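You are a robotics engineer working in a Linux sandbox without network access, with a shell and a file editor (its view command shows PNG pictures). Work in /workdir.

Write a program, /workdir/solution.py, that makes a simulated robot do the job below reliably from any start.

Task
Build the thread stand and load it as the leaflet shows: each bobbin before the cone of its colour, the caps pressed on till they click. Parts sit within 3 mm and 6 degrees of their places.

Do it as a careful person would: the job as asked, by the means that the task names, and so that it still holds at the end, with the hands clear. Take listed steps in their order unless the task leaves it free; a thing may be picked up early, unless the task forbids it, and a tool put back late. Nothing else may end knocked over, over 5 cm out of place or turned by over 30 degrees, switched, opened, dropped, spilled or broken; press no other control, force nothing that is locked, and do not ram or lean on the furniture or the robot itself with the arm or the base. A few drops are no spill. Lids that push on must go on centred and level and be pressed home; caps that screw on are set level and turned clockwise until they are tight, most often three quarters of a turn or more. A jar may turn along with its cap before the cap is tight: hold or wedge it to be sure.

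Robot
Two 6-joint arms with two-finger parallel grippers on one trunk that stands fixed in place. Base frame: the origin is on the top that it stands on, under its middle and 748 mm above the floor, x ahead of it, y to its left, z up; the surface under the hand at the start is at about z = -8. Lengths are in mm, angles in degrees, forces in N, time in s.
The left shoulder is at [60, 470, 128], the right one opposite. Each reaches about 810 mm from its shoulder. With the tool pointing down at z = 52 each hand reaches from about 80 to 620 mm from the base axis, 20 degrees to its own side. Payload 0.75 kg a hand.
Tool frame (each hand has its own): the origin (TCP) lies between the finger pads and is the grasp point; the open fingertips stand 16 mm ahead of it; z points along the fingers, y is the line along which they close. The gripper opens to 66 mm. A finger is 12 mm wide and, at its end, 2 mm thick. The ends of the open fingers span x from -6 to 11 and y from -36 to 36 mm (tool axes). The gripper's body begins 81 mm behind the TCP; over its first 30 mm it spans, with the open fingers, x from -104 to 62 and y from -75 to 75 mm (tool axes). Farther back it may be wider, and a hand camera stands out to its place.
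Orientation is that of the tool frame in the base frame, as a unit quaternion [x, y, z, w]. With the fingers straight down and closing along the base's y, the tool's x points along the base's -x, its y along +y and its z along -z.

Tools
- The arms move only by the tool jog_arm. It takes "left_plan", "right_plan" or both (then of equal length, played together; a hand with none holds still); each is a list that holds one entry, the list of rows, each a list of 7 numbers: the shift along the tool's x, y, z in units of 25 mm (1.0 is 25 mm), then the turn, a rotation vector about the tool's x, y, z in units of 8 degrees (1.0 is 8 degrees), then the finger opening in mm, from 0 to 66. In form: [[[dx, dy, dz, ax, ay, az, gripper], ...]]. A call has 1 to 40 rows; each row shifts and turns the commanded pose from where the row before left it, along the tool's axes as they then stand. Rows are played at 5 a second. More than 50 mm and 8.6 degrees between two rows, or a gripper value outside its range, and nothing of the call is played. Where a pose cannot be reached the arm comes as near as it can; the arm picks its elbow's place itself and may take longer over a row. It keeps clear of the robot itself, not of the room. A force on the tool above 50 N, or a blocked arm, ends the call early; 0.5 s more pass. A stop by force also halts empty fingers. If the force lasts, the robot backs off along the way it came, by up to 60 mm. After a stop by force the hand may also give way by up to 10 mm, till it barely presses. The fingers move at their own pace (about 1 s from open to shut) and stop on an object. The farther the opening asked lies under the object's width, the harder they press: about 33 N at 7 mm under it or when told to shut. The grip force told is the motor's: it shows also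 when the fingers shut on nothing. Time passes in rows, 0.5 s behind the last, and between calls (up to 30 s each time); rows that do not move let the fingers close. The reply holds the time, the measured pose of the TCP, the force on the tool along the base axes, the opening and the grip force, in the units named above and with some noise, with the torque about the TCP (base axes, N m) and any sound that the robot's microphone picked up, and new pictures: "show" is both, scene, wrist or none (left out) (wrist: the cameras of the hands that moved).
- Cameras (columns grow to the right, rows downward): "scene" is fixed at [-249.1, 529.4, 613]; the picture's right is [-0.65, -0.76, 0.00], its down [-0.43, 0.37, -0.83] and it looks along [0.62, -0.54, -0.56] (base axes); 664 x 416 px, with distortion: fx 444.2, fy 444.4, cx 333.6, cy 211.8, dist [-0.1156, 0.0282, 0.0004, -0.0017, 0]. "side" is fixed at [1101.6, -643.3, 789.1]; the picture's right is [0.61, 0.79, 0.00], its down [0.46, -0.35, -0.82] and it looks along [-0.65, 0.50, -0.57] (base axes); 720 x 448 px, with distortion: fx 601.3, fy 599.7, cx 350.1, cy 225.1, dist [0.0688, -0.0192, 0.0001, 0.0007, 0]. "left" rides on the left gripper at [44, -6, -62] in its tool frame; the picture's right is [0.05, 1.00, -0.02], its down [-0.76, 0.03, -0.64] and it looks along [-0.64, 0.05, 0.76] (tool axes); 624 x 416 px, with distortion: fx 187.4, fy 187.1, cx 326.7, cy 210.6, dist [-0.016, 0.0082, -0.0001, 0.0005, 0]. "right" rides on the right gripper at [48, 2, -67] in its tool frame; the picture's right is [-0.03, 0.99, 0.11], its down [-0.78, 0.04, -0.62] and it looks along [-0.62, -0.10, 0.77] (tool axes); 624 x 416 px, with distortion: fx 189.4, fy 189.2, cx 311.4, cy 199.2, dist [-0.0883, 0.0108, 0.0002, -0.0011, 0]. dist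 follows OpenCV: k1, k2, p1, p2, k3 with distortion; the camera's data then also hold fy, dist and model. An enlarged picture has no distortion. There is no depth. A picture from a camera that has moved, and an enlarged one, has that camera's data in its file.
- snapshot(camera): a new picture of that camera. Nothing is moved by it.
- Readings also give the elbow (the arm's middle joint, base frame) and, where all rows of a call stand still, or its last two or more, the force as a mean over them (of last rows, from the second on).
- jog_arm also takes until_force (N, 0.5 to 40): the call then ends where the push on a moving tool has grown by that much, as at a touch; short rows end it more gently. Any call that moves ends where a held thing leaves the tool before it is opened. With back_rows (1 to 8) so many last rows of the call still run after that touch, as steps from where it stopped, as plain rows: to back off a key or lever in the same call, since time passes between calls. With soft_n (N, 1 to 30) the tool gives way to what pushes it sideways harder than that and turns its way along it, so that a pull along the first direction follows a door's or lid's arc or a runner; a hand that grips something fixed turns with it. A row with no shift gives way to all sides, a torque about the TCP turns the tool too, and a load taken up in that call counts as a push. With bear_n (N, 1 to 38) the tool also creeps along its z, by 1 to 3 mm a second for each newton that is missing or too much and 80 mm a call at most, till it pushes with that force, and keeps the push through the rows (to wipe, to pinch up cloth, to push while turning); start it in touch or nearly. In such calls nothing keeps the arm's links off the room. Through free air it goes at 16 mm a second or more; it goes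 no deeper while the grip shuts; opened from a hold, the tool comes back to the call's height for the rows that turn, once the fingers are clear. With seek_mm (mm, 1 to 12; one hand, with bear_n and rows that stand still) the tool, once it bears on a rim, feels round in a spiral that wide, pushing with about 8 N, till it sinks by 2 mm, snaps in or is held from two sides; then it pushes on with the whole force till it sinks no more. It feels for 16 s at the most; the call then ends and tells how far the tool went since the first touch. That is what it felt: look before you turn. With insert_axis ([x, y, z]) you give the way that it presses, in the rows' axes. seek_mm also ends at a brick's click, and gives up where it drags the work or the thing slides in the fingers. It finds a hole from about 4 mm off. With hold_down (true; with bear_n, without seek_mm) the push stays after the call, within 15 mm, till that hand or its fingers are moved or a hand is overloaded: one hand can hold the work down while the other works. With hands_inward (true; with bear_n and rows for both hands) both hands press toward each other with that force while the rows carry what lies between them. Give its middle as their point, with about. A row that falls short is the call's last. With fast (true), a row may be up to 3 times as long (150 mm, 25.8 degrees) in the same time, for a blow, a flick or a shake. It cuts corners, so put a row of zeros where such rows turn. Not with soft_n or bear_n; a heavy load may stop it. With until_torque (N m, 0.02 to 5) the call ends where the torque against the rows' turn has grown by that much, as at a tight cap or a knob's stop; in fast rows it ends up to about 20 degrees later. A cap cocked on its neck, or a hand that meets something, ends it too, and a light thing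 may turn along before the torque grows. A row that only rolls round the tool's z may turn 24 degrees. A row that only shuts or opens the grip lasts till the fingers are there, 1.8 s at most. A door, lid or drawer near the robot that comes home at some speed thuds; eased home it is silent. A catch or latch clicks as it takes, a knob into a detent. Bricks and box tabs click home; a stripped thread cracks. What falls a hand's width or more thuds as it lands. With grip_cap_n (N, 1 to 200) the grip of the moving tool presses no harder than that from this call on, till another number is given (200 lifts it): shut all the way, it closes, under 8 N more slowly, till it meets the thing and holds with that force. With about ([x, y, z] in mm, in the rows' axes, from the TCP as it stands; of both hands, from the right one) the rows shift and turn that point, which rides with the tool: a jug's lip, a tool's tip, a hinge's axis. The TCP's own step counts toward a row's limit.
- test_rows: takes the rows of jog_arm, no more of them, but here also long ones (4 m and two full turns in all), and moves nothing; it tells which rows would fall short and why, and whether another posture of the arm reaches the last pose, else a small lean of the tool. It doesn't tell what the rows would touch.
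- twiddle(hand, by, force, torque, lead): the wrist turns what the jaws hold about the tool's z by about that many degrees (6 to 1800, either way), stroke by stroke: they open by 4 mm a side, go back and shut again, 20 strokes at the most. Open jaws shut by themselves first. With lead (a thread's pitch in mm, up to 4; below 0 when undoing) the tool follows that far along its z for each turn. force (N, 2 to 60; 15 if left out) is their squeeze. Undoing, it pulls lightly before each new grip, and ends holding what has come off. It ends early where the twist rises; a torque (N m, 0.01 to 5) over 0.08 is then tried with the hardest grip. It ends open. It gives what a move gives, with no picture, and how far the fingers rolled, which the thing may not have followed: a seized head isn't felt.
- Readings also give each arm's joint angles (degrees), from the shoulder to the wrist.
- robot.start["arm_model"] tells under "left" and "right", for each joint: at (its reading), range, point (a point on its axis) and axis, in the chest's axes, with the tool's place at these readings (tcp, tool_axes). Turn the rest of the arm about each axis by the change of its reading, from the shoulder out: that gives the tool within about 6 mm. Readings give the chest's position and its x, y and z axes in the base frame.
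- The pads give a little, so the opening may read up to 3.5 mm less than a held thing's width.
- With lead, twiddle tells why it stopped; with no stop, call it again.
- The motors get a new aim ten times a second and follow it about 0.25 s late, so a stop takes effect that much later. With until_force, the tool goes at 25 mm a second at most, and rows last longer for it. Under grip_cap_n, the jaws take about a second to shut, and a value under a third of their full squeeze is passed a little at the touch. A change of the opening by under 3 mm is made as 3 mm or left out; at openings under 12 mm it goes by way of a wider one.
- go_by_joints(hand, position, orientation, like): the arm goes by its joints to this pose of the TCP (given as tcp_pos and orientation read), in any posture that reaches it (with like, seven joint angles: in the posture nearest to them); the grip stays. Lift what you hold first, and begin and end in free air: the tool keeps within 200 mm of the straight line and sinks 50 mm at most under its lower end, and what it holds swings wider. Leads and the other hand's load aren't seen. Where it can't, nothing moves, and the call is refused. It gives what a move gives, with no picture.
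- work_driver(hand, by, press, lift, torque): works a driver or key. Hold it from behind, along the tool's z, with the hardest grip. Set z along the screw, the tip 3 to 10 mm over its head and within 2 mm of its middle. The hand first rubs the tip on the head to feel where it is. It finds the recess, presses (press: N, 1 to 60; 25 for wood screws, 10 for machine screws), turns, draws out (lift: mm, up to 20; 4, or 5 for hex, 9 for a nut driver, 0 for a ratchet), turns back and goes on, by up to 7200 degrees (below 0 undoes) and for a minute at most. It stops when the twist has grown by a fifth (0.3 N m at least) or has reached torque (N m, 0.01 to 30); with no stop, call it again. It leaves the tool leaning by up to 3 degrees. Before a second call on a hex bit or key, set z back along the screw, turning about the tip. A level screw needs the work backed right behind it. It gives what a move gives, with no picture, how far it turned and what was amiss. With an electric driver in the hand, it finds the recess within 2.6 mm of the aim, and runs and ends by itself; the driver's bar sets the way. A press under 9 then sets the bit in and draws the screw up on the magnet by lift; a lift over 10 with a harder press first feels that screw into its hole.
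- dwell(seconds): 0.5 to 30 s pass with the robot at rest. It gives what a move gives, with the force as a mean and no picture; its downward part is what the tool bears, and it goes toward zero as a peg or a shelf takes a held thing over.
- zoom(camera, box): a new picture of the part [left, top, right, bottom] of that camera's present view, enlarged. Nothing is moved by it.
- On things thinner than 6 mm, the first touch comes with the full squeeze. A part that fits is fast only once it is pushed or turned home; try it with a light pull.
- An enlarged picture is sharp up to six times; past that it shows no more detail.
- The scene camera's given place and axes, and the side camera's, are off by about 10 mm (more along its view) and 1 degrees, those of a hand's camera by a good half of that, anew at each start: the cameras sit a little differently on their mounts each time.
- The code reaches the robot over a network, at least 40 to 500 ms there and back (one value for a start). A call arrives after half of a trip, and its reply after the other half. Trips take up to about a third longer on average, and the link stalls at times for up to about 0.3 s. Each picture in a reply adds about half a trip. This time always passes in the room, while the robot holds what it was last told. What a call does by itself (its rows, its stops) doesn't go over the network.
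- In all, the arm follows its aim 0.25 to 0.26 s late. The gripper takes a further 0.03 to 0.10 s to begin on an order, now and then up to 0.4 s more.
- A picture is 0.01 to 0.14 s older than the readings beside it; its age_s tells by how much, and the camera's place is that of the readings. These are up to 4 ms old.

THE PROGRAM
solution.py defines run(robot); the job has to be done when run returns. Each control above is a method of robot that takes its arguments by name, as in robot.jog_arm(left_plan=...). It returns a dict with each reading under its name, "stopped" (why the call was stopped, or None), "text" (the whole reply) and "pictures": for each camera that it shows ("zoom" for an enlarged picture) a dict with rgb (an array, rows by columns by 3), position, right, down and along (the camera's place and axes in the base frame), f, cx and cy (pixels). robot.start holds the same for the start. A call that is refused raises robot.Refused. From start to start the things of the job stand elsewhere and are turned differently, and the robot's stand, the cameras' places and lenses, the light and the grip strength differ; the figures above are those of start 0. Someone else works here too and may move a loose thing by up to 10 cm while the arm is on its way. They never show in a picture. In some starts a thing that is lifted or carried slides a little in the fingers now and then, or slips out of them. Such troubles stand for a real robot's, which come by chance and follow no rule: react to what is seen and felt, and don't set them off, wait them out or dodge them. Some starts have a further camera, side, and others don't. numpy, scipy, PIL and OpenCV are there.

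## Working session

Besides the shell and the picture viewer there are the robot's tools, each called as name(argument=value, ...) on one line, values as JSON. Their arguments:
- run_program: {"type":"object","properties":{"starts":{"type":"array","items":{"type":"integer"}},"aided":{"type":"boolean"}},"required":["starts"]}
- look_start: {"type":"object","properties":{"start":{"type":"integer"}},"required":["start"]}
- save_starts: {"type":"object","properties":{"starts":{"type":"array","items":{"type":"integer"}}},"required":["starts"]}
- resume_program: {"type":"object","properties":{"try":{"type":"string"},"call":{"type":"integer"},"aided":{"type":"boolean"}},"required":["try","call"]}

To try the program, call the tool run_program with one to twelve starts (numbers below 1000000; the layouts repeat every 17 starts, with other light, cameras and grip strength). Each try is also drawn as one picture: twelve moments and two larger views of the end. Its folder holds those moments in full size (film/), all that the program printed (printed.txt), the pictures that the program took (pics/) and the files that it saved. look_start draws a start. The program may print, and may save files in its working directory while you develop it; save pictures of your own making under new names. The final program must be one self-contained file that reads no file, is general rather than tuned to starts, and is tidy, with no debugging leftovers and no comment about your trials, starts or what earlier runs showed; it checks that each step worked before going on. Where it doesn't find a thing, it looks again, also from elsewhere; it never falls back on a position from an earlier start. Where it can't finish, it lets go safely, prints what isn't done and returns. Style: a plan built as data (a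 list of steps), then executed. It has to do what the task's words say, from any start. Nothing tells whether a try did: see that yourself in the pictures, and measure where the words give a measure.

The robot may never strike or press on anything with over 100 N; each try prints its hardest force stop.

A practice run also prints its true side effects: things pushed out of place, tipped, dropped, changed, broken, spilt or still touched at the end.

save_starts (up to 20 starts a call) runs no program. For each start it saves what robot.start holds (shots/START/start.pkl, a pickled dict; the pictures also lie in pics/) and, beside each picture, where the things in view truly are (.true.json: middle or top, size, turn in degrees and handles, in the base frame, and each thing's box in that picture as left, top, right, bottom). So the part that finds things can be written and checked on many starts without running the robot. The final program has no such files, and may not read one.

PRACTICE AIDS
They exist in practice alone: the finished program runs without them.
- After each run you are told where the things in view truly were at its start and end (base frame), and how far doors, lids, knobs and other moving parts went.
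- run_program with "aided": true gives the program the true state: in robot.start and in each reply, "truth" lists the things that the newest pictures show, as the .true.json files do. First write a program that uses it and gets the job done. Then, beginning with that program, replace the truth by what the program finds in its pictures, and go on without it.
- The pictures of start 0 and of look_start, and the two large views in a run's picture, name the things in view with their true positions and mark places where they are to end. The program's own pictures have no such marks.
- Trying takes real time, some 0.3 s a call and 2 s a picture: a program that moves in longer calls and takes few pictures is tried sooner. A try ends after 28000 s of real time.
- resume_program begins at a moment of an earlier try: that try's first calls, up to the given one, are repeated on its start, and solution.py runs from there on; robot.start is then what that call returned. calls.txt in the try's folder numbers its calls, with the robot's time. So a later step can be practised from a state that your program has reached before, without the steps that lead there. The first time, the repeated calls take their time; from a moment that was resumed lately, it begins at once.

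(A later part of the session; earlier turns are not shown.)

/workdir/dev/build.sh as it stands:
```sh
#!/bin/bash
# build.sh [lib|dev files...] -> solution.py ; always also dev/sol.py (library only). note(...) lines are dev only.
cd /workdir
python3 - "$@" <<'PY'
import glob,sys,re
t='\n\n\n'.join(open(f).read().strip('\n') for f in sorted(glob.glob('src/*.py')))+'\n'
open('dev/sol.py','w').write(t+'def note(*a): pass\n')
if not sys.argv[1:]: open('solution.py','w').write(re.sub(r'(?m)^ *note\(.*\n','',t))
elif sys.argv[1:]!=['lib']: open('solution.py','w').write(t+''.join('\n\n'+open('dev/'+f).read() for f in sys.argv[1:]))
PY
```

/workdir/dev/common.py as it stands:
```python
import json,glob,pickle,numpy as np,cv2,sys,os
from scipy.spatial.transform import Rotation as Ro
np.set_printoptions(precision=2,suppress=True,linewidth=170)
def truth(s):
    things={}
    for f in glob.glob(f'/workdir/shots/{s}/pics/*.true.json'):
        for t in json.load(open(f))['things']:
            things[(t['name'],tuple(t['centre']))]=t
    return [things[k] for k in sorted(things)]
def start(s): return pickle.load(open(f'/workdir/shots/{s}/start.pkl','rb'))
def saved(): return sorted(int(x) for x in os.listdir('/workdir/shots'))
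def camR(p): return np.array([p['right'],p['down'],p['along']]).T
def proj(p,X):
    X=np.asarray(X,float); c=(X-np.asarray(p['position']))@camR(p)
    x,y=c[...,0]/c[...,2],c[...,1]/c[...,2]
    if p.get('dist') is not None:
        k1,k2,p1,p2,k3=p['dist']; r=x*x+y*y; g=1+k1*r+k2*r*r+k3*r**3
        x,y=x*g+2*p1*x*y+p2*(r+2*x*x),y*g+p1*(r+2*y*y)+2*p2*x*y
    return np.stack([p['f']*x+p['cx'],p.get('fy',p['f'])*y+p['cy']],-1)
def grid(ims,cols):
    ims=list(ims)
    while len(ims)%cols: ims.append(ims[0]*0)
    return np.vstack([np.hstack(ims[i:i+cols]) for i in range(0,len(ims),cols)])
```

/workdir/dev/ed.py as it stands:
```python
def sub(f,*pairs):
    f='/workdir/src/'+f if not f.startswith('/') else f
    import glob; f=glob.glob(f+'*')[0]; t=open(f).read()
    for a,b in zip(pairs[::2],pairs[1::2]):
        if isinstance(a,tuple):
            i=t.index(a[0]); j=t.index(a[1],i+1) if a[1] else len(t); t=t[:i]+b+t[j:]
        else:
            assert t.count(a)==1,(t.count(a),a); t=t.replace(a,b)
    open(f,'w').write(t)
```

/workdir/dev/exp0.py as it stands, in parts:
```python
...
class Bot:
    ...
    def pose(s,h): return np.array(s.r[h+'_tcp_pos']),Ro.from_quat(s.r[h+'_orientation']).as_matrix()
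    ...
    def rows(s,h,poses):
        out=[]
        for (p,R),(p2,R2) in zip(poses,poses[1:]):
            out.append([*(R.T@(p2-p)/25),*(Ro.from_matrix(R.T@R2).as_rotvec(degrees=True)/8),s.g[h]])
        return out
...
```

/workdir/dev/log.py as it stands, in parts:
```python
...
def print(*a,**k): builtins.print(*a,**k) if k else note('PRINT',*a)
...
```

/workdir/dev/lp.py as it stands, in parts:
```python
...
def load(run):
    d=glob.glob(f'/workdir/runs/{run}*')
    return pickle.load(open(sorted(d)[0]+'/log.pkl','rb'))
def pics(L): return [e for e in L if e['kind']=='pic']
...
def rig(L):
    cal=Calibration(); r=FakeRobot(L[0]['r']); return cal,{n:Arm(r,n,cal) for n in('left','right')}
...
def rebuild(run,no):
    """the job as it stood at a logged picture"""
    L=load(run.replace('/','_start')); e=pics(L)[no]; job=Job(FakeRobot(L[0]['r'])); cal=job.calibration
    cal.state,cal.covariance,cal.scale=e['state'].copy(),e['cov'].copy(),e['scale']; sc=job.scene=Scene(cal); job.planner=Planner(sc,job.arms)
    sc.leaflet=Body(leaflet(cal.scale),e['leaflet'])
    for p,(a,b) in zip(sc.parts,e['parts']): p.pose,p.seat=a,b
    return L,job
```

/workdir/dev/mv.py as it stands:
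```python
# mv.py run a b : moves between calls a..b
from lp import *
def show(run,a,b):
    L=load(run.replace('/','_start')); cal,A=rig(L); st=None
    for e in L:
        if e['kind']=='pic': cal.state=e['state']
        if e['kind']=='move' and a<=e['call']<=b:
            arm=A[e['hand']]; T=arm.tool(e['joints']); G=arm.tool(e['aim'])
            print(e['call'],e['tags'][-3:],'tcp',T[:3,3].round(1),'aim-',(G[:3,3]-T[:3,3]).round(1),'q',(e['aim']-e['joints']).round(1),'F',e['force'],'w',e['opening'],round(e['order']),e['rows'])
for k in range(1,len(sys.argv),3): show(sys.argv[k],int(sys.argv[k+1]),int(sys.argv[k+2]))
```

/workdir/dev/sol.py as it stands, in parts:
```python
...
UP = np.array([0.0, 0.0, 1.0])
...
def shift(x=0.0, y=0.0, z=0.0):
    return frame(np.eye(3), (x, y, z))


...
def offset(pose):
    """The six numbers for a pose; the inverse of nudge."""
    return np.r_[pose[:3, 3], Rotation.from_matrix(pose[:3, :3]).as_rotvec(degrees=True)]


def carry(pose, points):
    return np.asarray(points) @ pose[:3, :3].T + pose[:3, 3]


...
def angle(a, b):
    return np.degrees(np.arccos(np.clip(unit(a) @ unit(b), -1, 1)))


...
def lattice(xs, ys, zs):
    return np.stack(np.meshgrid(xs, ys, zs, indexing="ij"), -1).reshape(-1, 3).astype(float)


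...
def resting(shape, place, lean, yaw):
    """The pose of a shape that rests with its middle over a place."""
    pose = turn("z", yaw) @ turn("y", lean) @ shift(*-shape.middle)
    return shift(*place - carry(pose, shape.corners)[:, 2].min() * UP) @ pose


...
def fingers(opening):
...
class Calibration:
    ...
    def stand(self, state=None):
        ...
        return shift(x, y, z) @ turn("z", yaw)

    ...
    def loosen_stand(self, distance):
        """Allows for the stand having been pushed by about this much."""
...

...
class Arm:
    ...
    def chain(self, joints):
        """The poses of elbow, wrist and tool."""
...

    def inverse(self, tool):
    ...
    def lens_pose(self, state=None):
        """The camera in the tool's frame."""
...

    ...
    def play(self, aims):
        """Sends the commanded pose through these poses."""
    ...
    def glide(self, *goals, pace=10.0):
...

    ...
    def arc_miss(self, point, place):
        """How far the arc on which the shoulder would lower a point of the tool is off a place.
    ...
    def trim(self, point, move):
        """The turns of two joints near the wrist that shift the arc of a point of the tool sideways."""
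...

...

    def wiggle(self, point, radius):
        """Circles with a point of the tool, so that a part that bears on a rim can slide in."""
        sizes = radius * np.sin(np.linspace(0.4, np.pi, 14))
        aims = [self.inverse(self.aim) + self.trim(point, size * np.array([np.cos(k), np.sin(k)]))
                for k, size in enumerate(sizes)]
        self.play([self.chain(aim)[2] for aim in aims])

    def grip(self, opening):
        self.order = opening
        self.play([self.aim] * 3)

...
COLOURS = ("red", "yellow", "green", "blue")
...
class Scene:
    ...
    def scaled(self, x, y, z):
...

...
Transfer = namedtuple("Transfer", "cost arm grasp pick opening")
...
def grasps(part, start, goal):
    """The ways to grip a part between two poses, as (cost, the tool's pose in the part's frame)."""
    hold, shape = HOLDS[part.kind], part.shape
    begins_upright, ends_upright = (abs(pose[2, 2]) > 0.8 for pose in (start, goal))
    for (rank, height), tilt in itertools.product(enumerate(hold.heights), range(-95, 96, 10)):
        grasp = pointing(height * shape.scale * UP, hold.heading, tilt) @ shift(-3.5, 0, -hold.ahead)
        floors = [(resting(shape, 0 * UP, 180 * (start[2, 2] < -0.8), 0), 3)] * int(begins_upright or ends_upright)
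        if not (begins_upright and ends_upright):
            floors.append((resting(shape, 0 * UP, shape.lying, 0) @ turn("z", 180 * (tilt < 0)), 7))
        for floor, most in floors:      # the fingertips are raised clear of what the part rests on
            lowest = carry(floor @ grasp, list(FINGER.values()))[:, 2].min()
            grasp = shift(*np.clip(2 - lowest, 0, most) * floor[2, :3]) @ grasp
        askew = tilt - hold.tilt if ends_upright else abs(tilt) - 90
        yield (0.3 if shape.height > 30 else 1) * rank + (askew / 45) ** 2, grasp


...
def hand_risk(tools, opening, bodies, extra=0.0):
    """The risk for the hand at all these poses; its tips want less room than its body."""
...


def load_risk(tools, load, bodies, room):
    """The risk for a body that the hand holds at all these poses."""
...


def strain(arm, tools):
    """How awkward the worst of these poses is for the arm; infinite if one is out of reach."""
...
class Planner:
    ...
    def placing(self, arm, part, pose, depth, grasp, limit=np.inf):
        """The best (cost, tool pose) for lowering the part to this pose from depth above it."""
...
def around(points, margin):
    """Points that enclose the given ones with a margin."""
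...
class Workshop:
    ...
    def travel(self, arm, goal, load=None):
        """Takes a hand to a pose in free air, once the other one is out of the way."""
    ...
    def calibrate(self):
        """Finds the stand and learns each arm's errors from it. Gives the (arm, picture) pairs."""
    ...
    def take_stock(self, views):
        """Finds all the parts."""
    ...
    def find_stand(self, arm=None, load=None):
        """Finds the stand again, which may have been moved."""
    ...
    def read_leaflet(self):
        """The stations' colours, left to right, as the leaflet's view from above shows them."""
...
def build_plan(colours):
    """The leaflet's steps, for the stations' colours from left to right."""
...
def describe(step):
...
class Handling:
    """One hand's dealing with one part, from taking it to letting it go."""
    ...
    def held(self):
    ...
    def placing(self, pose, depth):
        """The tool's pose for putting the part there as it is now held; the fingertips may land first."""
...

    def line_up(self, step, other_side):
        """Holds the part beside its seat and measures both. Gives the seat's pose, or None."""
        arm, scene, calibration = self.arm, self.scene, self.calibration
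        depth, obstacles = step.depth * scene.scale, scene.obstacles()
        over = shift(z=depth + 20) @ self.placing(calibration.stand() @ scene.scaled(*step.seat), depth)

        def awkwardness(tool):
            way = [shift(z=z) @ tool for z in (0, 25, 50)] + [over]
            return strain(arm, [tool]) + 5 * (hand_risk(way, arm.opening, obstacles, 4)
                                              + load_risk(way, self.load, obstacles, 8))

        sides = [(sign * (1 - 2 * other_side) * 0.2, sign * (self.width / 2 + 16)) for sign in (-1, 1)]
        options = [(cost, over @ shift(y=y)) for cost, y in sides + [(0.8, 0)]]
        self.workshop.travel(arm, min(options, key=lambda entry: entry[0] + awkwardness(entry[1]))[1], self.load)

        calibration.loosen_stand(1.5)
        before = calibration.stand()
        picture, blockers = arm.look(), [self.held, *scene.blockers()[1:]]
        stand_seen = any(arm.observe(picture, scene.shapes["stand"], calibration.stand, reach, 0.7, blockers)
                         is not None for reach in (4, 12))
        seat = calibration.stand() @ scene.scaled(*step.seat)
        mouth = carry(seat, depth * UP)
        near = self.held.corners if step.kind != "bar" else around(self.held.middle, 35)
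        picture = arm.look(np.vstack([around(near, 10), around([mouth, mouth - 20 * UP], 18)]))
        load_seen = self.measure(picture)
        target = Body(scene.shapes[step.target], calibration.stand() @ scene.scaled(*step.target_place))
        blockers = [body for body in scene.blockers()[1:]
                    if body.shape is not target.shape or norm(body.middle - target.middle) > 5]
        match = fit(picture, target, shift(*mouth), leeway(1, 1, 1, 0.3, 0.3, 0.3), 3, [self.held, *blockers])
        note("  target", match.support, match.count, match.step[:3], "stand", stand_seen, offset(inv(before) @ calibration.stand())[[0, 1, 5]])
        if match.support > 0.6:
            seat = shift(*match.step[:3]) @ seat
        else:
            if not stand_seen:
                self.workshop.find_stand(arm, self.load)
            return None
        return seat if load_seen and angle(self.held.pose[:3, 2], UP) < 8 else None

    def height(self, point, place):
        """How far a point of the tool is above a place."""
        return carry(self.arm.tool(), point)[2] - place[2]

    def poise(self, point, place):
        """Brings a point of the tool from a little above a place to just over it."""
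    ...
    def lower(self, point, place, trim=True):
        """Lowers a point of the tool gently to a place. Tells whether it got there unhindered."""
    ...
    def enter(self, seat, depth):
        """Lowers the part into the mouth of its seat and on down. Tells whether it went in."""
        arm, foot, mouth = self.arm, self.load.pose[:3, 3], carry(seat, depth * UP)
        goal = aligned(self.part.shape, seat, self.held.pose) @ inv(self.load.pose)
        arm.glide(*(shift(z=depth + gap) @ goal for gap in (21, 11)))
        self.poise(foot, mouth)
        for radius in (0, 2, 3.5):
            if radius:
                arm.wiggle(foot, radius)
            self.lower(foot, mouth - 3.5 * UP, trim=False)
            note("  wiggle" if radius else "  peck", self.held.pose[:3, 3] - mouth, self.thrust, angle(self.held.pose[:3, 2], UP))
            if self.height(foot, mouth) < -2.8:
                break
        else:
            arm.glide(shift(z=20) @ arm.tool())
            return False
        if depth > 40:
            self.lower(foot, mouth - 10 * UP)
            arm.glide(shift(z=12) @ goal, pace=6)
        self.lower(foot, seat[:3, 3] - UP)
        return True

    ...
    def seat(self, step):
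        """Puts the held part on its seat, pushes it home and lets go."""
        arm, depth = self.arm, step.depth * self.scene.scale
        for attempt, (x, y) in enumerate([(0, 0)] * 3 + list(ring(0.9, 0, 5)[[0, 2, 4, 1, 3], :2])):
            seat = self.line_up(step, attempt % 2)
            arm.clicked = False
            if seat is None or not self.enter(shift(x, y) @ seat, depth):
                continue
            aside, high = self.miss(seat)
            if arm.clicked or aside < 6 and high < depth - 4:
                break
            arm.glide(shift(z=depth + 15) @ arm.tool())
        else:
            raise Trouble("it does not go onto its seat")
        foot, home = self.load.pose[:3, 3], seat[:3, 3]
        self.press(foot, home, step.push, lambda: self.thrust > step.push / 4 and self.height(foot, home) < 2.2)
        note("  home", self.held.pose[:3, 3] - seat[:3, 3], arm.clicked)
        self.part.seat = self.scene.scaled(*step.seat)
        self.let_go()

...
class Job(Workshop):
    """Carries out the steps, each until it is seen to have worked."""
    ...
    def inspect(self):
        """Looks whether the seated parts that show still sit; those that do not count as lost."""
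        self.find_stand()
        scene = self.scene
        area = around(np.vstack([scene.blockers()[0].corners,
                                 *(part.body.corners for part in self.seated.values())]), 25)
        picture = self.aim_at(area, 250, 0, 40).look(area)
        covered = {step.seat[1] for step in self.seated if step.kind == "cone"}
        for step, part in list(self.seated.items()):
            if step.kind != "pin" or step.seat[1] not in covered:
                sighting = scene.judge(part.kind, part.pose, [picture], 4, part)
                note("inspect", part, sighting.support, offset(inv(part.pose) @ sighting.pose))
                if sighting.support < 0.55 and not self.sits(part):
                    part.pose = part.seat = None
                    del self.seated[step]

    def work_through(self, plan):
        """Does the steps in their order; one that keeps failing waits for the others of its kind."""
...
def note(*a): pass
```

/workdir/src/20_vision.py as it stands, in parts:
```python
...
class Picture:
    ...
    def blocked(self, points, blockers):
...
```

```bash
cd /workdir/dev && python3 mv.py 022/137 71 93 022/150 681 695 | cut -c1-200; grep -h "poise" ../runs/022_*/o.txt | awk '{print $4, $5}' | python3 -c "
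import sys,numpy as np
a=np.array([[float(x) for x in l.split()] for l in sys.stdin]); print(len(a),'count hist',np.bincount(a[:,0].astype(int)),'gap<1:',(a[:,1]<1).mean(), 'gap<0',(a[:,1]<0).mean())"; python3 pk.py 022
```

```text
71 ['carry_out', 'pick', 'grip'] tcp [ 241.7 -484.8   19.7] aim- [ 0.3 -0.6  0.6] q [-0.2 -0.1 -0.   0.   0.1 -0.2] F [-0.1  0.5  0.7] w 17.7 0 3
72 ['glide', 'follow', 'drive'] tcp [ 242.9 -484.2   50.6] aim- [ 4.7 -3.4  5.6] q [-0.6 -0.7 -0.9 -0.   0.4 -0.5] F [ 0.7 -0.2 -3.3] w 17.7 0 8
74 ['travel', 'follow', 'drive'] tcp [311.8  89.3  68.3] aim- [ 2.  -0.2 17.5] q [-0.2 -2.1  0.8 -0.1 -0.5  0.2] F [2.9 5.5 0.6] w 17.7 0 63
77 ['glide', 'follow', 'drive'] tcp [290.1  97.6  58.6] aim- [-1.3  0.2 11.8] q [ 0.1 -1.2  0.2  0.1  0.3 -0.2] F [2.6 5.8 7.6] w 17.7 0 10
78 ['enter', 'lower', 'creep'] tcp [289.8  97.3  58.6] aim- [-1.2 -0.3  4. ] q [ 0.1 -0.5  0.1  0.1  0.2 -0.2] F [1.8 3.  6.9] w 17.7 0 2
79 ['enter', 'lower', 'creep'] tcp [290.1  98.   58.6] aim- [-1.6 -1.3  1. ] q [ 0.1 -0.3  0.4  0.1  0.2 -0.1] F [-2.  -3.7  6.6] w 17.7 0 2
80 ['enter', 'lower', 'creep'] tcp [290.   98.   58.6] aim- [-1.6 -1.6 -2. ] q [ 0.  -0.   0.4  0.1  0.2 -0.1] F [1.2 0.9 8.6] w 17.7 0 2
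81 ['enter', 'lower', 'creep'] tcp [290.1  98.4  58.8] aim- [-1.8 -2.3 -5.2] q [ 0.  -0.1  1.   0.1 -0.3 -0.1] F [-1.7 -6.2 10.4] w 17.7 0 2
82 ['enter', 'lower', 'creep'] tcp [290.1  98.5  58.8] aim- [-1.9 -2.8 -8.2] q [ 0.   0.2  1.   0.1 -0.3 -0.1] F [-1.7 -5.2 13.7] w 17.7 0 2
83 ['seat', 'enter', 'wiggle'] tcp [290.6  99.9  58.7] aim- [-2.4 -4.3 -8.1] q [ 0.  -0.   1.4  0.2 -0.2 -0.1] F [-0.2 -1.4 13.4] w 17.7 0 14
84 ['seat', 'enter', 'wiggle'] tcp [291.1 101.   58.8] aim- [-2.9 -5.4 -8.1] q [ 0.1 -0.2  1.7  0.1 -0.1 -0.1] F [-0.7 -2.7 13.6] w 17.7 0 14
85 ['glide', 'follow', 'drive'] tcp [291.8 101.8  73.4] aim- [ 1.3  1.3 22.7] q [-0.1 -2.4  0.6  0.1 -0.5 -0.1] F [-2.2 -4.  -2.1] w 17.7 0 9
86 ['travel', 'follow', 'drive'] tcp [264.7 108.6  64.3] aim- [-0.6  0.3 24.4] q [ 0.1 -3.5  2.3 -0.  -1.5  0.1] F [4.1 9.8 0.9] w 17.7 0 7
89 ['glide', 'follow', 'drive'] tcp [290.6  98.2  58.7] aim- [ 0.2 -1.7 10.1] q [-0.1 -1.8  1.6  0.1 -0.7 -0.1] F [-1.6 -2.3  4.5] w 17.7 0 10
90 ['enter', 'lower', 'creep'] tcp [290.6  98.4  58.7] aim- [-0.2 -3.3 -3.6] q [-0.1 -0.4  1.3  0.1 -0.4 -0.1] F [-0.9  0.7  9.4] w 17.7 0 2
91 ['seat', 'enter', 'wiggle'] tcp [290.8  99.3  58.8] aim- [-0.4 -4.2 -3.7] q [-0.  -0.4  1.4 -0.2 -0.3  0. ] F [-2.1 -4.8  9.1] w 17.7 0 14
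92 ['seat', 'enter', 'wiggle'] tcp [290.9  99.4  58.9] aim- [-0.5 -4.3 -3.8] q [-0.2 -0.8  2.1  0.2 -0.9 -0.3] F [-2.1 -6.5  9.7] w 17.7 0 14
93 ['glide', 'follow', 'drive'] tcp [292.9  99.8  70.4] aim- [ 1.6  1.1 27.7] q [-0.1 -2.8  0.5  0.  -0.3 -0.3] F [-0.1 -1.7 -2.3] w 17.7 0 9
681 ['travel', 'follow', 'drive'] tcp [390.5  -9.5 170. ] aim- [0.6 1.4 5.4] q [ 0.3 -0.7  0.3 -0.4 -0.3  0.4] F [ 1.7 -2.3  2.4] w 12.2 0 40
684 ['glide', 'follow', 'drive'] tcp [407.5   3.6 158.7] aim- [ 1.   3.4 21.5] q [ 0.4 -2.3  0.2 -0.4 -0.1  0.6] F [ 3.3 -6.2  0.8] w 12.2 0 9
685 ['enter', 'poise', 'creep'] tcp [408.1   3.1 158.3] aim- [1.5 2.6 6.6] q [ 0.4 -0.6 -0.1 -0.4  0.3  0.6] F [ 1.1 -1.2  2.2] w 12.2 0 2
686 ['enter', 'poise', 'creep'] tcp [408.2   3.2 156.5] aim- [1.6 2.3 5.5] q [ 0.4 -0.5 -0.1 -0.5  0.4  0.5] F [0.1 0.2 1.1] w 12.2 0 2
687 ['enter', 'poise', 'creep'] tcp [407.8   3.1 156.1] aim- [1.7 2.1 4.8] q [ 0.4 -0.5  0.  -0.5  0.1  0.5] F [0.2 0.  1.7] w 12.2 0 2
688 ['enter', 'poise', 'creep'] tcp [407.5   2.8 153. ] aim- [2.  2.4 6.9] q [ 0.4 -0.6 -0.1 -0.4  0.3  0.5] F [-3.2  1.2 -1. ] w 12.2 0 2
689 ['enter', 'poise', 'creep'] tcp [407.5   2.8 152.6] aim- [2.4 2.7 7.3] q [ 0.4 -0.6 -0.2 -0.2  0.4  0.5] F [-2.3  2.8 -1. ] w 12.2 0 2
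690 ['enter', 'lower', 'creep'] tcp [407.7   3.1 149.1] aim- [2.3 2.2 7.7] q [ 0.4 -0.7 -0.2 -0.2  0.3  0.4] F [-2.7  4.1 -0.3] w 12.2 0 2
691 ['enter', 'lower', 'creep'] tcp [407.7   3.  149. ] aim- [2.3 2.3 6.1] q [ 0.4 -0.5 -0.2 -0.2  0.3  0.4] F [-2.5  3.   0.7] w 12.2 0 2
692 ['enter', 'lower', 'creep'] tcp [408.3   2.4 148.4] aim- [1.8 2.8 5.1] q [ 0.3 -0.5 -0.1 -0.   0.4  0.1] F [-2.3  4.4  1. ] w 12.2 0 2
693 ['enter', 'lower', 'creep'] tcp [408.6   2.1 148. ] aim- [1.5 3.  2.5] q [ 0.4 -0.3 -0.  -0.2  0.5  0.2] F [0.4 0.5 3.6] w 12.2 0 2
694 ['enter', 'lower', 'creep'] tcp [408.7   1.6 147.7] aim- [ 1.3  3.8 -0.5] q [ 0.4 -0.1  0.  -0.1  0.7  0.2] F [-0.3 -0.3  6.3] w 12.2 0 2
178 count hist [11 11 28 29 26 24 10  8 11  2  5  2  3  4  0  2  1  0  0  1] gap<1: 0.43820224719101125 gap<0 0.10112359550561797
bobbin 32 parts 38 pecks; entered at [-0.76 -0.03] [0.39 0.25] poise calls 3.9
pin 31 parts 36 pecks; entered at [-1.11  0.  ] [0.75 0.63] poise calls 5.0
cone 28 parts 28 pecks; entered at [-0.87  0.28] [1.   0.68] poise calls 5.9
cap 28 parts 29 pecks; entered at [-1.33  0.03] [0.79 0.49] poise calls 3.6
mast 7 parts 9 pecks; entered at [0.71 0.06] [0.6 0.5] poise calls 4.8
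bar 7 parts 9 pecks; entered at [0.05 0.45] [0.81 0.39] poise calls 5.7
```

```bash
cd /workdir/dev && grep -h -A0 "target" ../runs/022_start150/o.txt | tail -12 | cut -c1-100; for k in cap bar; do echo $k; for f in ../runs/022_*/o.txt; do awk -v k=$k '/\] pick/{c=$5} /target/{if(c==k) printf "%s/%s ", $4,$5}' $f; echo; done; done; grep -h "sits teal\|sits steel\|inspect teal\|inspect steel" ../runs/022_*/o.txt | cut -d' ' -f2- | cut -c1-80
```

```text
--
[641 p121]   target 0.91 11 [0.1 -0.1 -0.0] stand True [0.1 0.3 0.0]
--
[683 p127]   target 0.96 72 [-0.5 0.5 1.3] stand True [0.4 0.1 0.0]
--
[699 p130]   target 0.90 72 [-0.2 0.6 1.4] stand True [-0.2 0.1 0.0]
--
[722 p133]   target 0.95 72 [-0.5 0.5 1.4] stand True [0.2 -0.0 -0.0]
--
[757 p138]   target 0.58 64 [0.3 -0.8 0.0] stand True [0.1 0.1 -0.0]
--
[760 p140]   target 0.63 65 [-0.0 -0.7 0.2] stand True [0.1 0.3 0.0]
cap
0.90/23 0.94/18 0.94/18 0.67/13 
0.94/22 1.00/20 0.99/19 0.93/15 
0.99/24 1.00/20 0.95/21 0.93/19 0.94/18 
0.92/22 0.86/21 1.00/18 0.95/8 

1.00/23 1.00/22 1.00/23 1.00/19 
0.75/23 1.00/18 0.95/19 0.46/9 0.00/0 0.52/9 0.91/11 
1.00/21 0.91/22 0.87/19 0.89/18 
bar
0.61/48 0.63/62 
0.58/57 0.58/100 0.66/58 
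0.69/59 
0.68/99 0.55/36 0.73/104 

0.69/99 
0.58/64 0.63/65 
0.61/48 
p132]   sits steel mast None 0.73 [0.6 -1.8 -1.7 -0.6 -0.6 -0.0]
p139]   sits teal bar None 0.88 [-0.7 1.5 -0.3 0.3 -0.0 -0.8]
p141] inspect steel mast 0.44 [-0.6 2.1 0.0 0.4 -0.0 0.0]
p143]   sits steel mast -25 0.70 [0.8 0.6 0.1 -0.1 -0.5 -0.0]
p143] inspect teal bar 0.90 [-1.5 1.9 -0.6 0.4 0.0 -0.4]
p126]   sits steel mast None 0.72 [-0.0 -0.4 0.8 -0.2 -0.3 -0.0]
p135]   sits teal bar None 0.82 [0.4 -0.2 -0.1 -0.8 0.0 0.3]
p137] inspect steel mast 0.64 [0.9 0.6 0.0 0.1 -0.4 -0.0]
p137] inspect teal bar 0.83 [-1.0 -0.7 -0.3 -0.3 0.1 -0.3]
p128]   sits steel mast None 0.77 [0.1 -0.4 0.7 -0.1 -0.3 -0.0]
p133]   sits teal bar None 0.89 [-1.2 0.5 -0.1 0.3 -0.0 0.2]
p135] inspect steel mast 0.55 [1.5 -1.1 0.1 0.4 -0.2 0.0]
p135] inspect teal bar 0.88 [-0.8 0.2 -0.2 0.1 -0.0 0.3]
p118]   sits steel mast None 0.74 [-0.4 1.0 1.0 0.3 -0.1 0.0]
p127]   sits teal bar None 0.84 [-0.1 -0.2 -0.3 -0.4 0.1 0.6]
p129] inspect steel mast 0.58 [1.2 0.3 0.1 -0.5 -0.3 -0.0]
p129] inspect teal bar 0.87 [-1.0 -0.9 -0.1 -0.4 0.2 0.1]
p121]   sits steel mast None 0.72 [-0.3 0.8 -1.0 0.3 -0.1 0.0]
p126]   sits teal bar None 0.88 [0.5 -0.1 -0.2 -0.5 -0.0 -0.1]
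p128] inspect steel mast 0.52 [1.4 0.7 0.0 -0.1 -0.5 -0.0]
p130]   sits steel mast -25 0.72 [-0.2 0.6 0.7 -0.1 0.1 0.0]
p130] inspect teal bar 0.86 [-0.4 -0.1 -0.3 -0.3 0.3 -0.5]
p135]   sits steel mast None 0.71 [0.6 -0.4 0.4 -0.1 -0.3 -0.0]
p142]   sits teal bar None 0.87 [-0.7 0.7 -0.2 0.3 -0.0 -0.4]
p144] inspect steel mast 0.49 [0.2 -0.4 0.1 0.2 0.0 -0.0]
p146]   sits steel mast -25 0.61 [-1.1 1.0 1.0 0.3 0.9 -0.0]
p146] inspect teal bar 0.90 [-0.9 0.9 -0.2 0.2 -0.1 -0.2]
p125]   sits steel mast None 0.70 [-0.2 -0.4 0.9 -0.1 -0.3 -0.0]
p130]   sits teal bar None 0.89 [-1.0 0.3 -0.2 0.2 -0.1 -0.4]
p132] inspect steel mast 0.56 [1.2 -0.4 0.1 0.2 0.1 0.0]
p132] inspect teal bar 0.88 [-0.8 1.2 -0.2 0.1 0.0 -0.2]
```

```bash
cd /workdir/dev && python3 v.py 3 560 022/150:115,117,138,146 022/140:130 022/145:123
```

```text
(no output)
```

View /tmp/a.png

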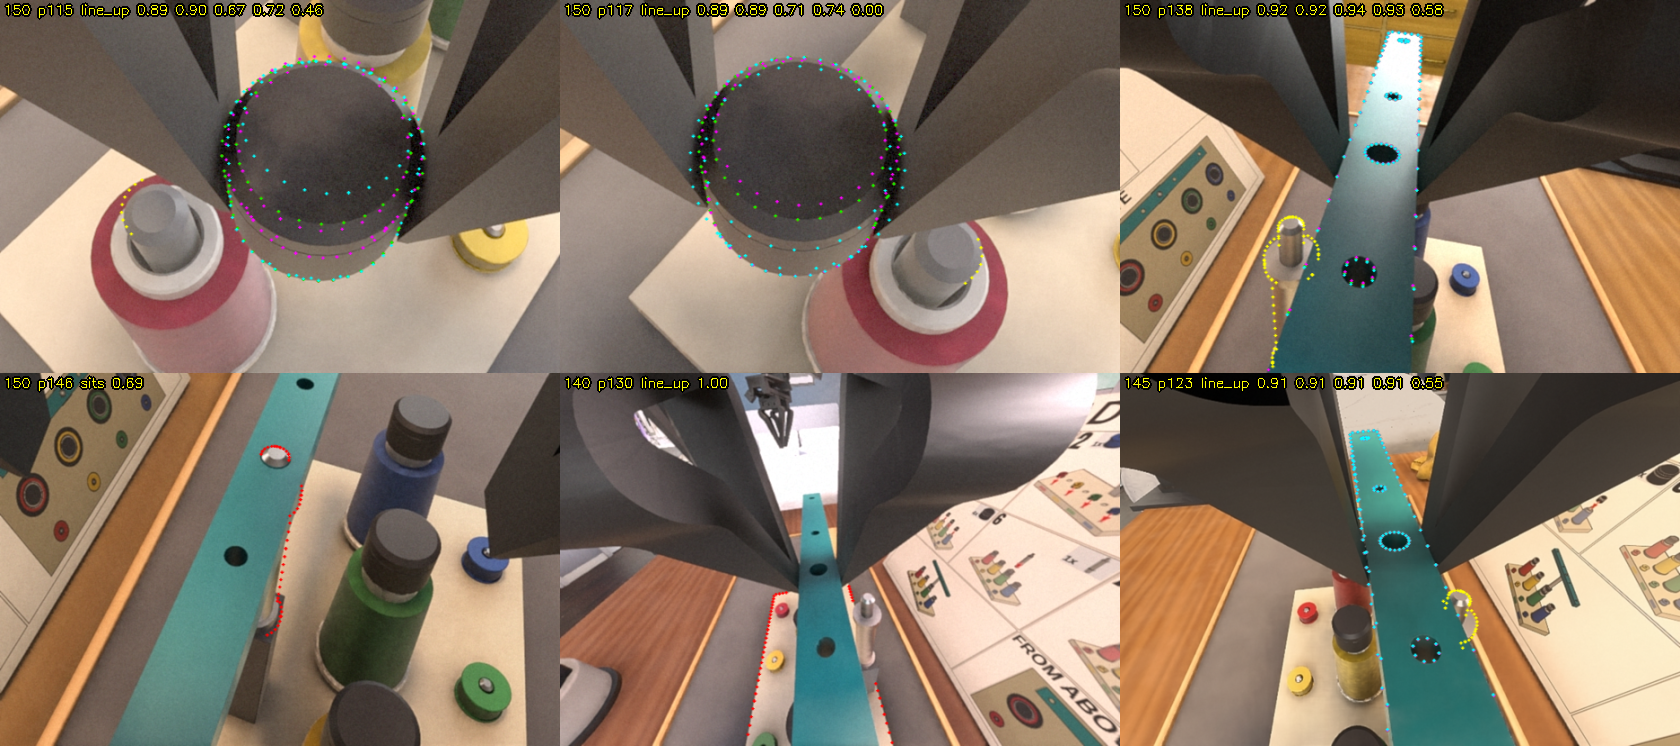

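```bash
cd /workdir/dev && cat > /tmp/e.py <<'EOF'
import sys; sys.path.insert(0,'/workdir/dev')
from ed import sub
sub('50','''    for (rank, height), tilt in itertools.product(enumerate(hold.heights), range(-95, 96, 10)):
''','''    flip = 180 * (start[2, 2] < -0.8)
    tilts = [np.copysign(abs(flip - abs(tilt)), tilt) for tilt in range(-95, 96, 10)]
    for (rank, height), tilt in itertools.product(enumerate(hold.heights), tilts):
''','resting(shape, 0 * UP, 180 * (start[2, 2] < -0.8), 0)','resting(shape, 0 * UP, flip, 0)')
sub('30',('    def wiggle(','    def grip('),'''    def wiggle(self, point, place, radius):
        """Circles a place with a point of the tool, so that a part that bears on a rim can slide in."""
        miss, sizes = np.clip(self.arc_miss(point, place)[0], -3, 3), radius * np.sin(np.linspace(0.4, np.pi, 14))
        aims = [self.inverse(self.aim) + self.trim(point, miss + size * np.array([np.cos(k), np.sin(k)]))
                for k, size in enumerate(sizes)]
        self.play([self.chain(aim)[2] for aim in aims])

''')
sub('60',('    def line_up(','        calibration.loosen_stand(1.5)'),'''    def beside(self, step, side):
        """The tool's pose for holding the part near its seat, on this side if it can, with both in view."""
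        arm, obstacles = self.arm, self.scene.obstacles()
        seat, depth = self.calibration.stand() @ self.scene.scaled(*step.seat), step.depth * self.scene.scale
        over, mouth = shift(z=depth + 20) @ self.placing(seat, depth), around(carry(seat, depth * UP), 9)

        def awkwardness(step_aside):
            tool, view = over @ shift(*step_aside), arm.full_view
            way = [shift(z=z) @ tool for z in (0, 25, 50)] + [over]
            danger = hand_risk(way, arm.opening, obstacles, 4) + load_risk(way, self.load, obstacles, 8)
            view.pose = tool @ arm.lens_pose()
            hidden = view.blocked(mouth, [(fingers(arm.opening + 4), tool), (self.load.shape, tool @ self.load.pose)])
            return (strain(arm, [tool]) + 5 * danger + 1.5 * hidden.mean() + norm(step_aside) / 60
                    - 0.2 * side * np.sign(step_aside[1]) + 0.8 * (step_aside[1] == 0))

        gaps = self.width / 2 + np.array([16, 24])
        return over @ shift(*min(lattice((0, -12), [0, *gaps, *-gaps], [0]), key=awkwardness))

    def line_up(self, step, side):
        """Holds the part beside its seat and measures both. Gives the seat's pose, or None."""
        arm, scene, calibration = self.arm, self.scene, self.calibration
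        self.workshop.travel(arm, self.beside(step, side), self.load)
''','''        mouth = carry(seat, depth * UP)
        near =''','''        mouth = carry(seat, step.depth * scene.scale * UP)
        near =''',
('        if match.support > 0.6:\n            seat = shift','    def height('),'''        if match.support > (0.5 if stand_seen else 0.6):
            return shift(*match.step[:3]) @ seat if load_seen and angle(self.held.pose[:3, 2], UP) < 8 else None
        if not stand_seen:
            self.workshop.find_stand(arm, self.load)
        return None

''',
('        arm.glide(*(shift(z=depth + gap) @ goal for gap in (21, 11)))','        if depth > 40:'),'''        sag = np.clip(20 - self.height(foot, mouth), 0, 12)
        arm.glide(*(shift(z=depth + sag + gap) @ goal for gap in (21, 12)))
        self.poise(foot, mouth)
        for radius in (0, 2, 3.5):
            if radius:
                arm.wiggle(foot, mouth, radius)
            self.lower(foot, mouth - 5.5 * UP, trim=False)
            note("  wiggle" if radius else "  peck", self.held.pose[:3, 3] - mouth, self.thrust, angle(self.held.pose[:3, 2], UP))
            if self.height(foot, mouth) < -5:
                break
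        if self.height(foot, mouth) > -2.8:
            arm.glide(shift(z=20) @ arm.tool())
            return False
''','self.line_up(step, attempt % 2)','self.line_up(step, (-1, 1)[attempt % 2])',
'''        covered = {step.seat[1] for step in self.seated if step.kind == "cone"}
''','''        covered = {(step.target, step.target_place) for step in self.seated}
''','if step.kind != "pin" or step.seat[1] not in covered:','if (step.kind, step.seat) not in covered:')
EOF
python3 /tmp/e.py && ./build.sh lib && python3 mc.py 14 8 13 113 204 302 304 402 505
cat > /tmp/t.py <<'EOF'
import sys; sys.path.insert(0,'/workdir/dev')
from lp import *
from collections import defaultdict
D=defaultdict(list)
for s in (137,140,143,145,149,150,152):
    L=load(f'022_start{s}'); cal,A=rig(L)
    for e in L:
        if e['kind']=='move' and e['tags'][-2]=='follow':
            arm=A[e['hand']]; T=arm.chain(e['joints'])[2]; G=arm.chain(e['aim']-e['lead'][e['rising'],range(6)])[2]
            D[e['tags'][-4]+'/'+e['tags'][-3]].append(T[:3,3]-G[:3,3])
for k,v in D.items():
    v=np.array(v); print(k,len(v),'z',np.percentile(v[:,2],[0,5,50,95,100]).round(1),'xy',np.percentile(norm(v[:,:2],axis=1),[50,95,100]).round(1))
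EOF
python3 /tmp/t.py
```

```text
8 cap [-42 173 -12] ax-1.0/158 r145/12.9> r-45/2.6 33s
13 cap [-65 262 -12] ax-1.0/-67 l-135/2.3> l55/2.3 14s
113 pin [60 79  5] ax-0.4/-0 FAIL 25s
204 cap [-79 277 -12] ax-1.0/-151 l-135/3.1> r45/1.7 18s
302 cap [-68 172 -12] ax-1.0/10 l135/3.6> r45/1.7 27s
304 cap [-26 230 -12] ax-1.0/2 l-135/3.8> r45/1.7 29s
402 cap [-10 191   3] ax-1.0/56 r-125/3.3> r45/1.5 18s
505 cap [-117  211  -12] ax-1.0/28 l-135/3.9> r45/1.4 24s
calibrate/travel 84 z [-4.8 -3.5 -0.9  4.2  4.8] xy [1.1 2.4 4.5]
park/travel 66 z [-4.  -0.9  1.6  4.5  6. ] xy [1.5 3.8 4.9]
aim_at/travel 107 z [-4.  -1.7  0.1  2.9  5.1] xy [1.1 2.6 3.1]
pick/travel 131 z [-4.6 -2.5  0.4  2.3  3.6] xy [1.4 3.5 5. ]
close_in/glide 127 z [-3.5 -1.7  0.3  1.8  2.5] xy [1.2 2.6 3.4]
pick/glide 127 z [-7.3 -6.   1.7  5.1  5.9] xy [1.2 3.3 5. ]
line_up/travel 148 z [-19.5 -12.6  -2.7   0.9   8.6] xy [1.5 3.2 5.7]
enter/glide 182 z [-14.2 -10.4  -2.9   0.7   4.5] xy [1.1 2.5 3.9]
let_go/glide 127 z [-18.8 -13.8  -3.5   1.5   5.9] xy [1.1 3.  4.3]
click_home/travel 29 z [-8.8 -7.8 -2.9  5.8  7. ] xy [1.  2.4 3. ]
click_home/glide 58 z [-8.7 -7.5 -2.5  1.4  4.6] xy [1.  2.1 3.1]
withdraw/travel 14 z [-1.2 -0.9  1.3  4.4  5.2] xy [3.3 5.  5. ]
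seat/glide 2 z [-4.2 -4.1 -3.3 -2.5 -2.4] xy [0.3 0.3 0.3]
put_down/travel 1 z [1. 1. 1. 1. 1.] xy [1.2 1.2 1.2]
put_down/glide 1 z [0.8 0.8 0.8 0.8 0.8] xy [1. 1. 1.]
```

```bash
cd /workdir/dev && grep -c "def beside\|def examine" ../src/*.py; cat > /tmp/t.py <<'EOF'
import sys; sys.path.insert(0,'/workdir/dev')
from lp import *
for s in (137,140,143,145,149,150,152):
    L=load(f'022_start{s}'); cal,A=rig(L); rows=[]
    for e in L:
        if e['kind']=='move' and e['tags'][-2]=='follow':
            arm=A[e['hand']]; el,wr,T=arm.chain(e['joints']); G=arm.chain(e['aim']-e['lead'][e['rising'],range(6)])[2]
            rows.append([norm((wr[:3,3]-arm.shoulder)[:2]),*e['rising'][1:3],*(e['aim']-e['joints'])[1:3],T[2,3]-G[2,3],e['hand']=='left',e['call']])
    r=np.array(rows); o=f'{s}'
    for j,name in((0,'sh'),(1,'el')):
      for d in (0,1):
        o+=f' | {name}{d}'
        for a,b in((0,300),(300,420),(420,500),(500,700)):
            m=(r[:,1+j]==d)&(r[:,0]>a)&(r[:,0]<=b); o+=' %.1f±%.1f'%(r[m,3+j].mean(),r[m,3+j].std()) if m.any() else ' -'
    print(o); print('   worst',r[np.argsort(r[:,5])[:3]].round(1).tolist())
EOF
python3 /tmp/t.py
```

```text
../src/00_head.py:0
../src/10_geometry.py:0
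../src/20_vision.py:0
../src/30_arm.py:0
../src/40_scene.py:1
../src/50_planner.py:0
../src/55_lookout.py:0
../src/60_job.py:1
137 | sh0 -0.7±0.4 -1.6±0.5 -2.0±0.5 -2.5±0.7 | sh1 -0.2±0.4 -0.3±0.4 -0.5±0.4 -0.7±0.5 | el0 -0.9±0.2 -0.8±0.2 -1.0±0.4 -0.7±0.7 | el1 -0.1±0.2 -0.0±0.3 -0.1±0.5 0.4±0.8
   worst [[563.6, 0.0, 1.0, -3.6, 1.5, -19.5, 0.0, 94.0], [579.6, 0.0, 1.0, -3.9, 2.1, -15.7, 0.0, 106.0], [521.2, 0.0, 1.0, -2.2, 0.2, -14.2, 1.0, 255.0]]
140 | sh0 -0.9±0.5 -1.6±0.2 -2.2±0.5 -2.6±0.5 | sh1 -0.4±0.4 -0.3±0.2 -0.6±0.5 -0.7±0.3 | el0 -0.7±0.4 -0.8±0.3 -0.5±0.6 -0.4±0.7 | el1 0.1±0.3 -0.0±0.3 0.3±0.7 0.3±0.6
   worst [[538.3, 0.0, 1.0, -2.7, 0.3, -17.1, 0.0, 80.0], [559.1, 0.0, 1.0, -3.0, 1.0, -12.4, 1.0, 209.0], [564.2, 0.0, 1.0, -2.3, 0.4, -11.0, 1.0, 206.0]]
143 | sh0 -0.9±0.4 -1.4±0.2 -1.8±0.2 -2.0±0.4 | sh1 -0.3±0.3 -0.2±0.2 -0.3±0.1 -0.5±0.2 | el0 -1.0±0.3 -1.0±0.2 -1.3±0.6 -1.4±0.6 | el1 -0.2±0.2 -0.3±0.2 -0.4±0.4 -0.7±0.4
   worst [[557.5, 0.0, 1.0, -2.2, -0.4, -15.0, 1.0, 181.0], [551.0, 0.0, 1.0, -2.4, -0.1, -15.0, 0.0, 81.0], [548.9, 0.0, 1.0, -2.0, -1.5, -13.0, 1.0, 541.0]]
145 | sh0 -1.0±0.3 -1.8±0.4 -2.4±0.3 -2.4±0.4 | sh1 -0.1±0.4 -0.4±0.4 -0.6±0.4 -0.8±0.6 | el0 -0.8±0.2 -0.6±0.4 -0.8±0.6 -0.4±0.8 | el1 0.1±0.2 0.2±0.4 0.5±0.5 0.2±0.6
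   worst [[561.1, 0.0, 0.0, -2.9, -0.4, -14.2, 0.0, 71.0], [555.4, 0.0, 1.0, -2.3, -0.2, -13.7, 1.0, 173.0], [511.3, 0.0, 1.0, -2.9, 0.7, -11.0, 0.0, 315.0]]
149 | sh0 -0.8±0.3 -1.6±0.2 -1.8±0.2 -2.4±0.4 | sh1 -0.1±0.2 -0.2±0.2 -0.2±0.2 -0.6±0.3 | el0 -0.7±0.3 -0.6±0.3 -0.9±0.2 -0.2±0.6 | el1 -0.1±0.2 0.0±0.3 -0.1±0.3 0.5±0.5
   worst [[537.9, 0.0, 1.0, -2.5, 0.0, -18.8, 0.0, 79.0], [560.0, 0.0, 1.0, -3.1, 1.2, -13.9, 1.0, 206.0], [541.1, 1.0, 1.0, -1.7, 0.3, -12.8, 0.0, 63.0]]
150 | sh0 -1.0±0.3 -1.7±0.2 -2.1±0.3 -2.4±0.3 | sh1 -0.3±0.2 -0.3±0.2 -0.4±0.2 -0.7±0.4 | el0 -0.9±0.2 -0.8±0.2 -0.7±0.3 -0.6±0.5 | el1 0.0±0.2 0.1±0.2 0.2±0.3 0.2±0.5
   worst [[545.1, 1.0, 1.0, -1.5, -0.4, -14.1, 1.0, 223.0], [530.5, 0.0, 1.0, -2.5, 0.3, -11.7, 1.0, 243.0], [559.4, 0.0, 1.0, -2.2, -0.1, -11.6, 0.0, 68.0]]
152 | sh0 -0.9±0.3 -1.5±0.2 -1.9±0.2 -2.0±0.5 | sh1 0.0±0.1 -0.1±0.2 -0.3±0.2 -0.3±0.4 | el0 -0.8±0.2 -0.6±0.3 -0.8±0.5 -1.9±0.7 | el1 -0.0±0.4 0.0±0.5 0.0±0.5 -0.1±1.0
   worst [[554.4, 0.0, 1.0, -2.6, 0.7, -15.6, 0.0, 80.0], [532.6, 0.0, 1.0, -2.2, -0.5, -14.3, 1.0, 197.0], [549.5, 1.0, 1.0, -1.0, -0.3, -11.0, 1.0, 181.0]]
```

```bash
cd /workdir/dev && cat > /tmp/e.py <<'EOF'
import sys; sys.path.insert(0,'/workdir/dev')
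from ed import sub
sub('30','[[-0.2, -1.3, -1.1, -0.2, -0.5, -0.2], [0.2, 0.0, 0.0, 0.2, 0.1, 0.2]]','[[-0.2, -1.7, -0.9, -0.2, -0.5, -0.2], [0.2, -0.4, 0.0, 0.2, 0.1, 0.2]]',
'''    def follow(self, postures''','''    def leads(self, joints):
        """The leads for falling and for rising angles; the shoulder's grow with the arm's reach."""
        reach = self.links[:2] @ np.sin(np.radians(np.cumsum(joints[1:3])))
        return self.lead * [1, max(reach, 160) / 400, 1, 1, 1, 1]

    def follow(self, postures''',
'aims.append(joints + self.lead[rising, range(6)])','aims.append(joints + self.leads(joints)[rising, range(6)])',
'self.joints[1] + self.lead[1, 1] - 0.5)','self.joints[1] + self.leads(self.joints)[1, 1] - 0.4)')
sub('60','np.clip(20 - self.height(foot, mouth), 0, 12)','np.clip(20 - self.height(foot, mouth), 0, 8)',
('def run(robot):',None),'''def run(robot):
    job = plan = None
    try:
        job = Job(robot)
        views = job.calibrate()
        plan = build_plan(job.read_leaflet())
        job.take_stock(views)
        job.work_through(plan)
    except Trouble as trouble:
        print("Giving up:", trouble)
    if job:
        job.withdraw()
    undone = job.undone(plan) if plan else ["all of the job"]
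    print("Not done: " + "; ".join(undone) if undone else "The stand is built and loaded.")
''','''    def withdraw(self):''','''    def undone(self, plan):
        """Names what is not done."""
        return [*(describe(step) for step in plan if step not in self.seated),
                *(f"the click of {describe(step)}" for step in self.unclicked)]

    def withdraw(self):''')
EOF
python3 /tmp/e.py && ./build.sh log.py && cat > /tmp/t.py <<'EOF'
import sys; sys.path.insert(0,'/workdir/dev')
from lp import *
import time
np.set_printoptions(precision=1,suppress=True)
plan=build_plan(COLOURS)
for run,no,k in (('022/150',115,15),('022/150',138,17),('022/137',30,0),('022/150',127,16)):
    L,job=rebuild(run,no); e=pics(L)[no]; arm=job.arms[e['hand']=='right']; arm.joints=e['joints']; arm.opening=e['opening']; step=plan[k]
    part=next(p for p in job.scene.parts if p.pose is None); g=inv(e['fits'][0]['pose'])@arm.tool()
    h=Handling(job,part,Transfer(0,arm,g,None,0)); t=time.time()
    over=shift(z=step.depth*job.scene.scale+20)@h.placing(job.calibration.stand()@job.scene.scaled(*step.seat),step.depth*job.scene.scale)
    print(part,[offset(inv(over)@h.beside(step,s))[:3] for s in(-1,1)],time.time()-t, arm.leads(arm.joints)[:,1])
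EOF
python3 /tmp/t.py
```

```text
grey cap [array([-12. , -28.8,   0. ]), array([-12. ,  28.8,   0. ])] 0.07128381729125977 [-2.1 -0.5]
teal bar [array([  0. , -24.9,  -0. ]), array([ 0. , 24.9,  0. ])] 0.04120945930480957 [-2.1 -0.5]
red bobbin [array([ -0. , -26.1,   0. ]), array([-0. , 26.1,  0. ])] 0.056680917739868164 [-2.4 -0.6]
steel mast [array([ -0. , -22.9,   0. ]), array([-0. , 22.9,  0. ])] 0.05611443519592285 [-2.1 -0.5]
```

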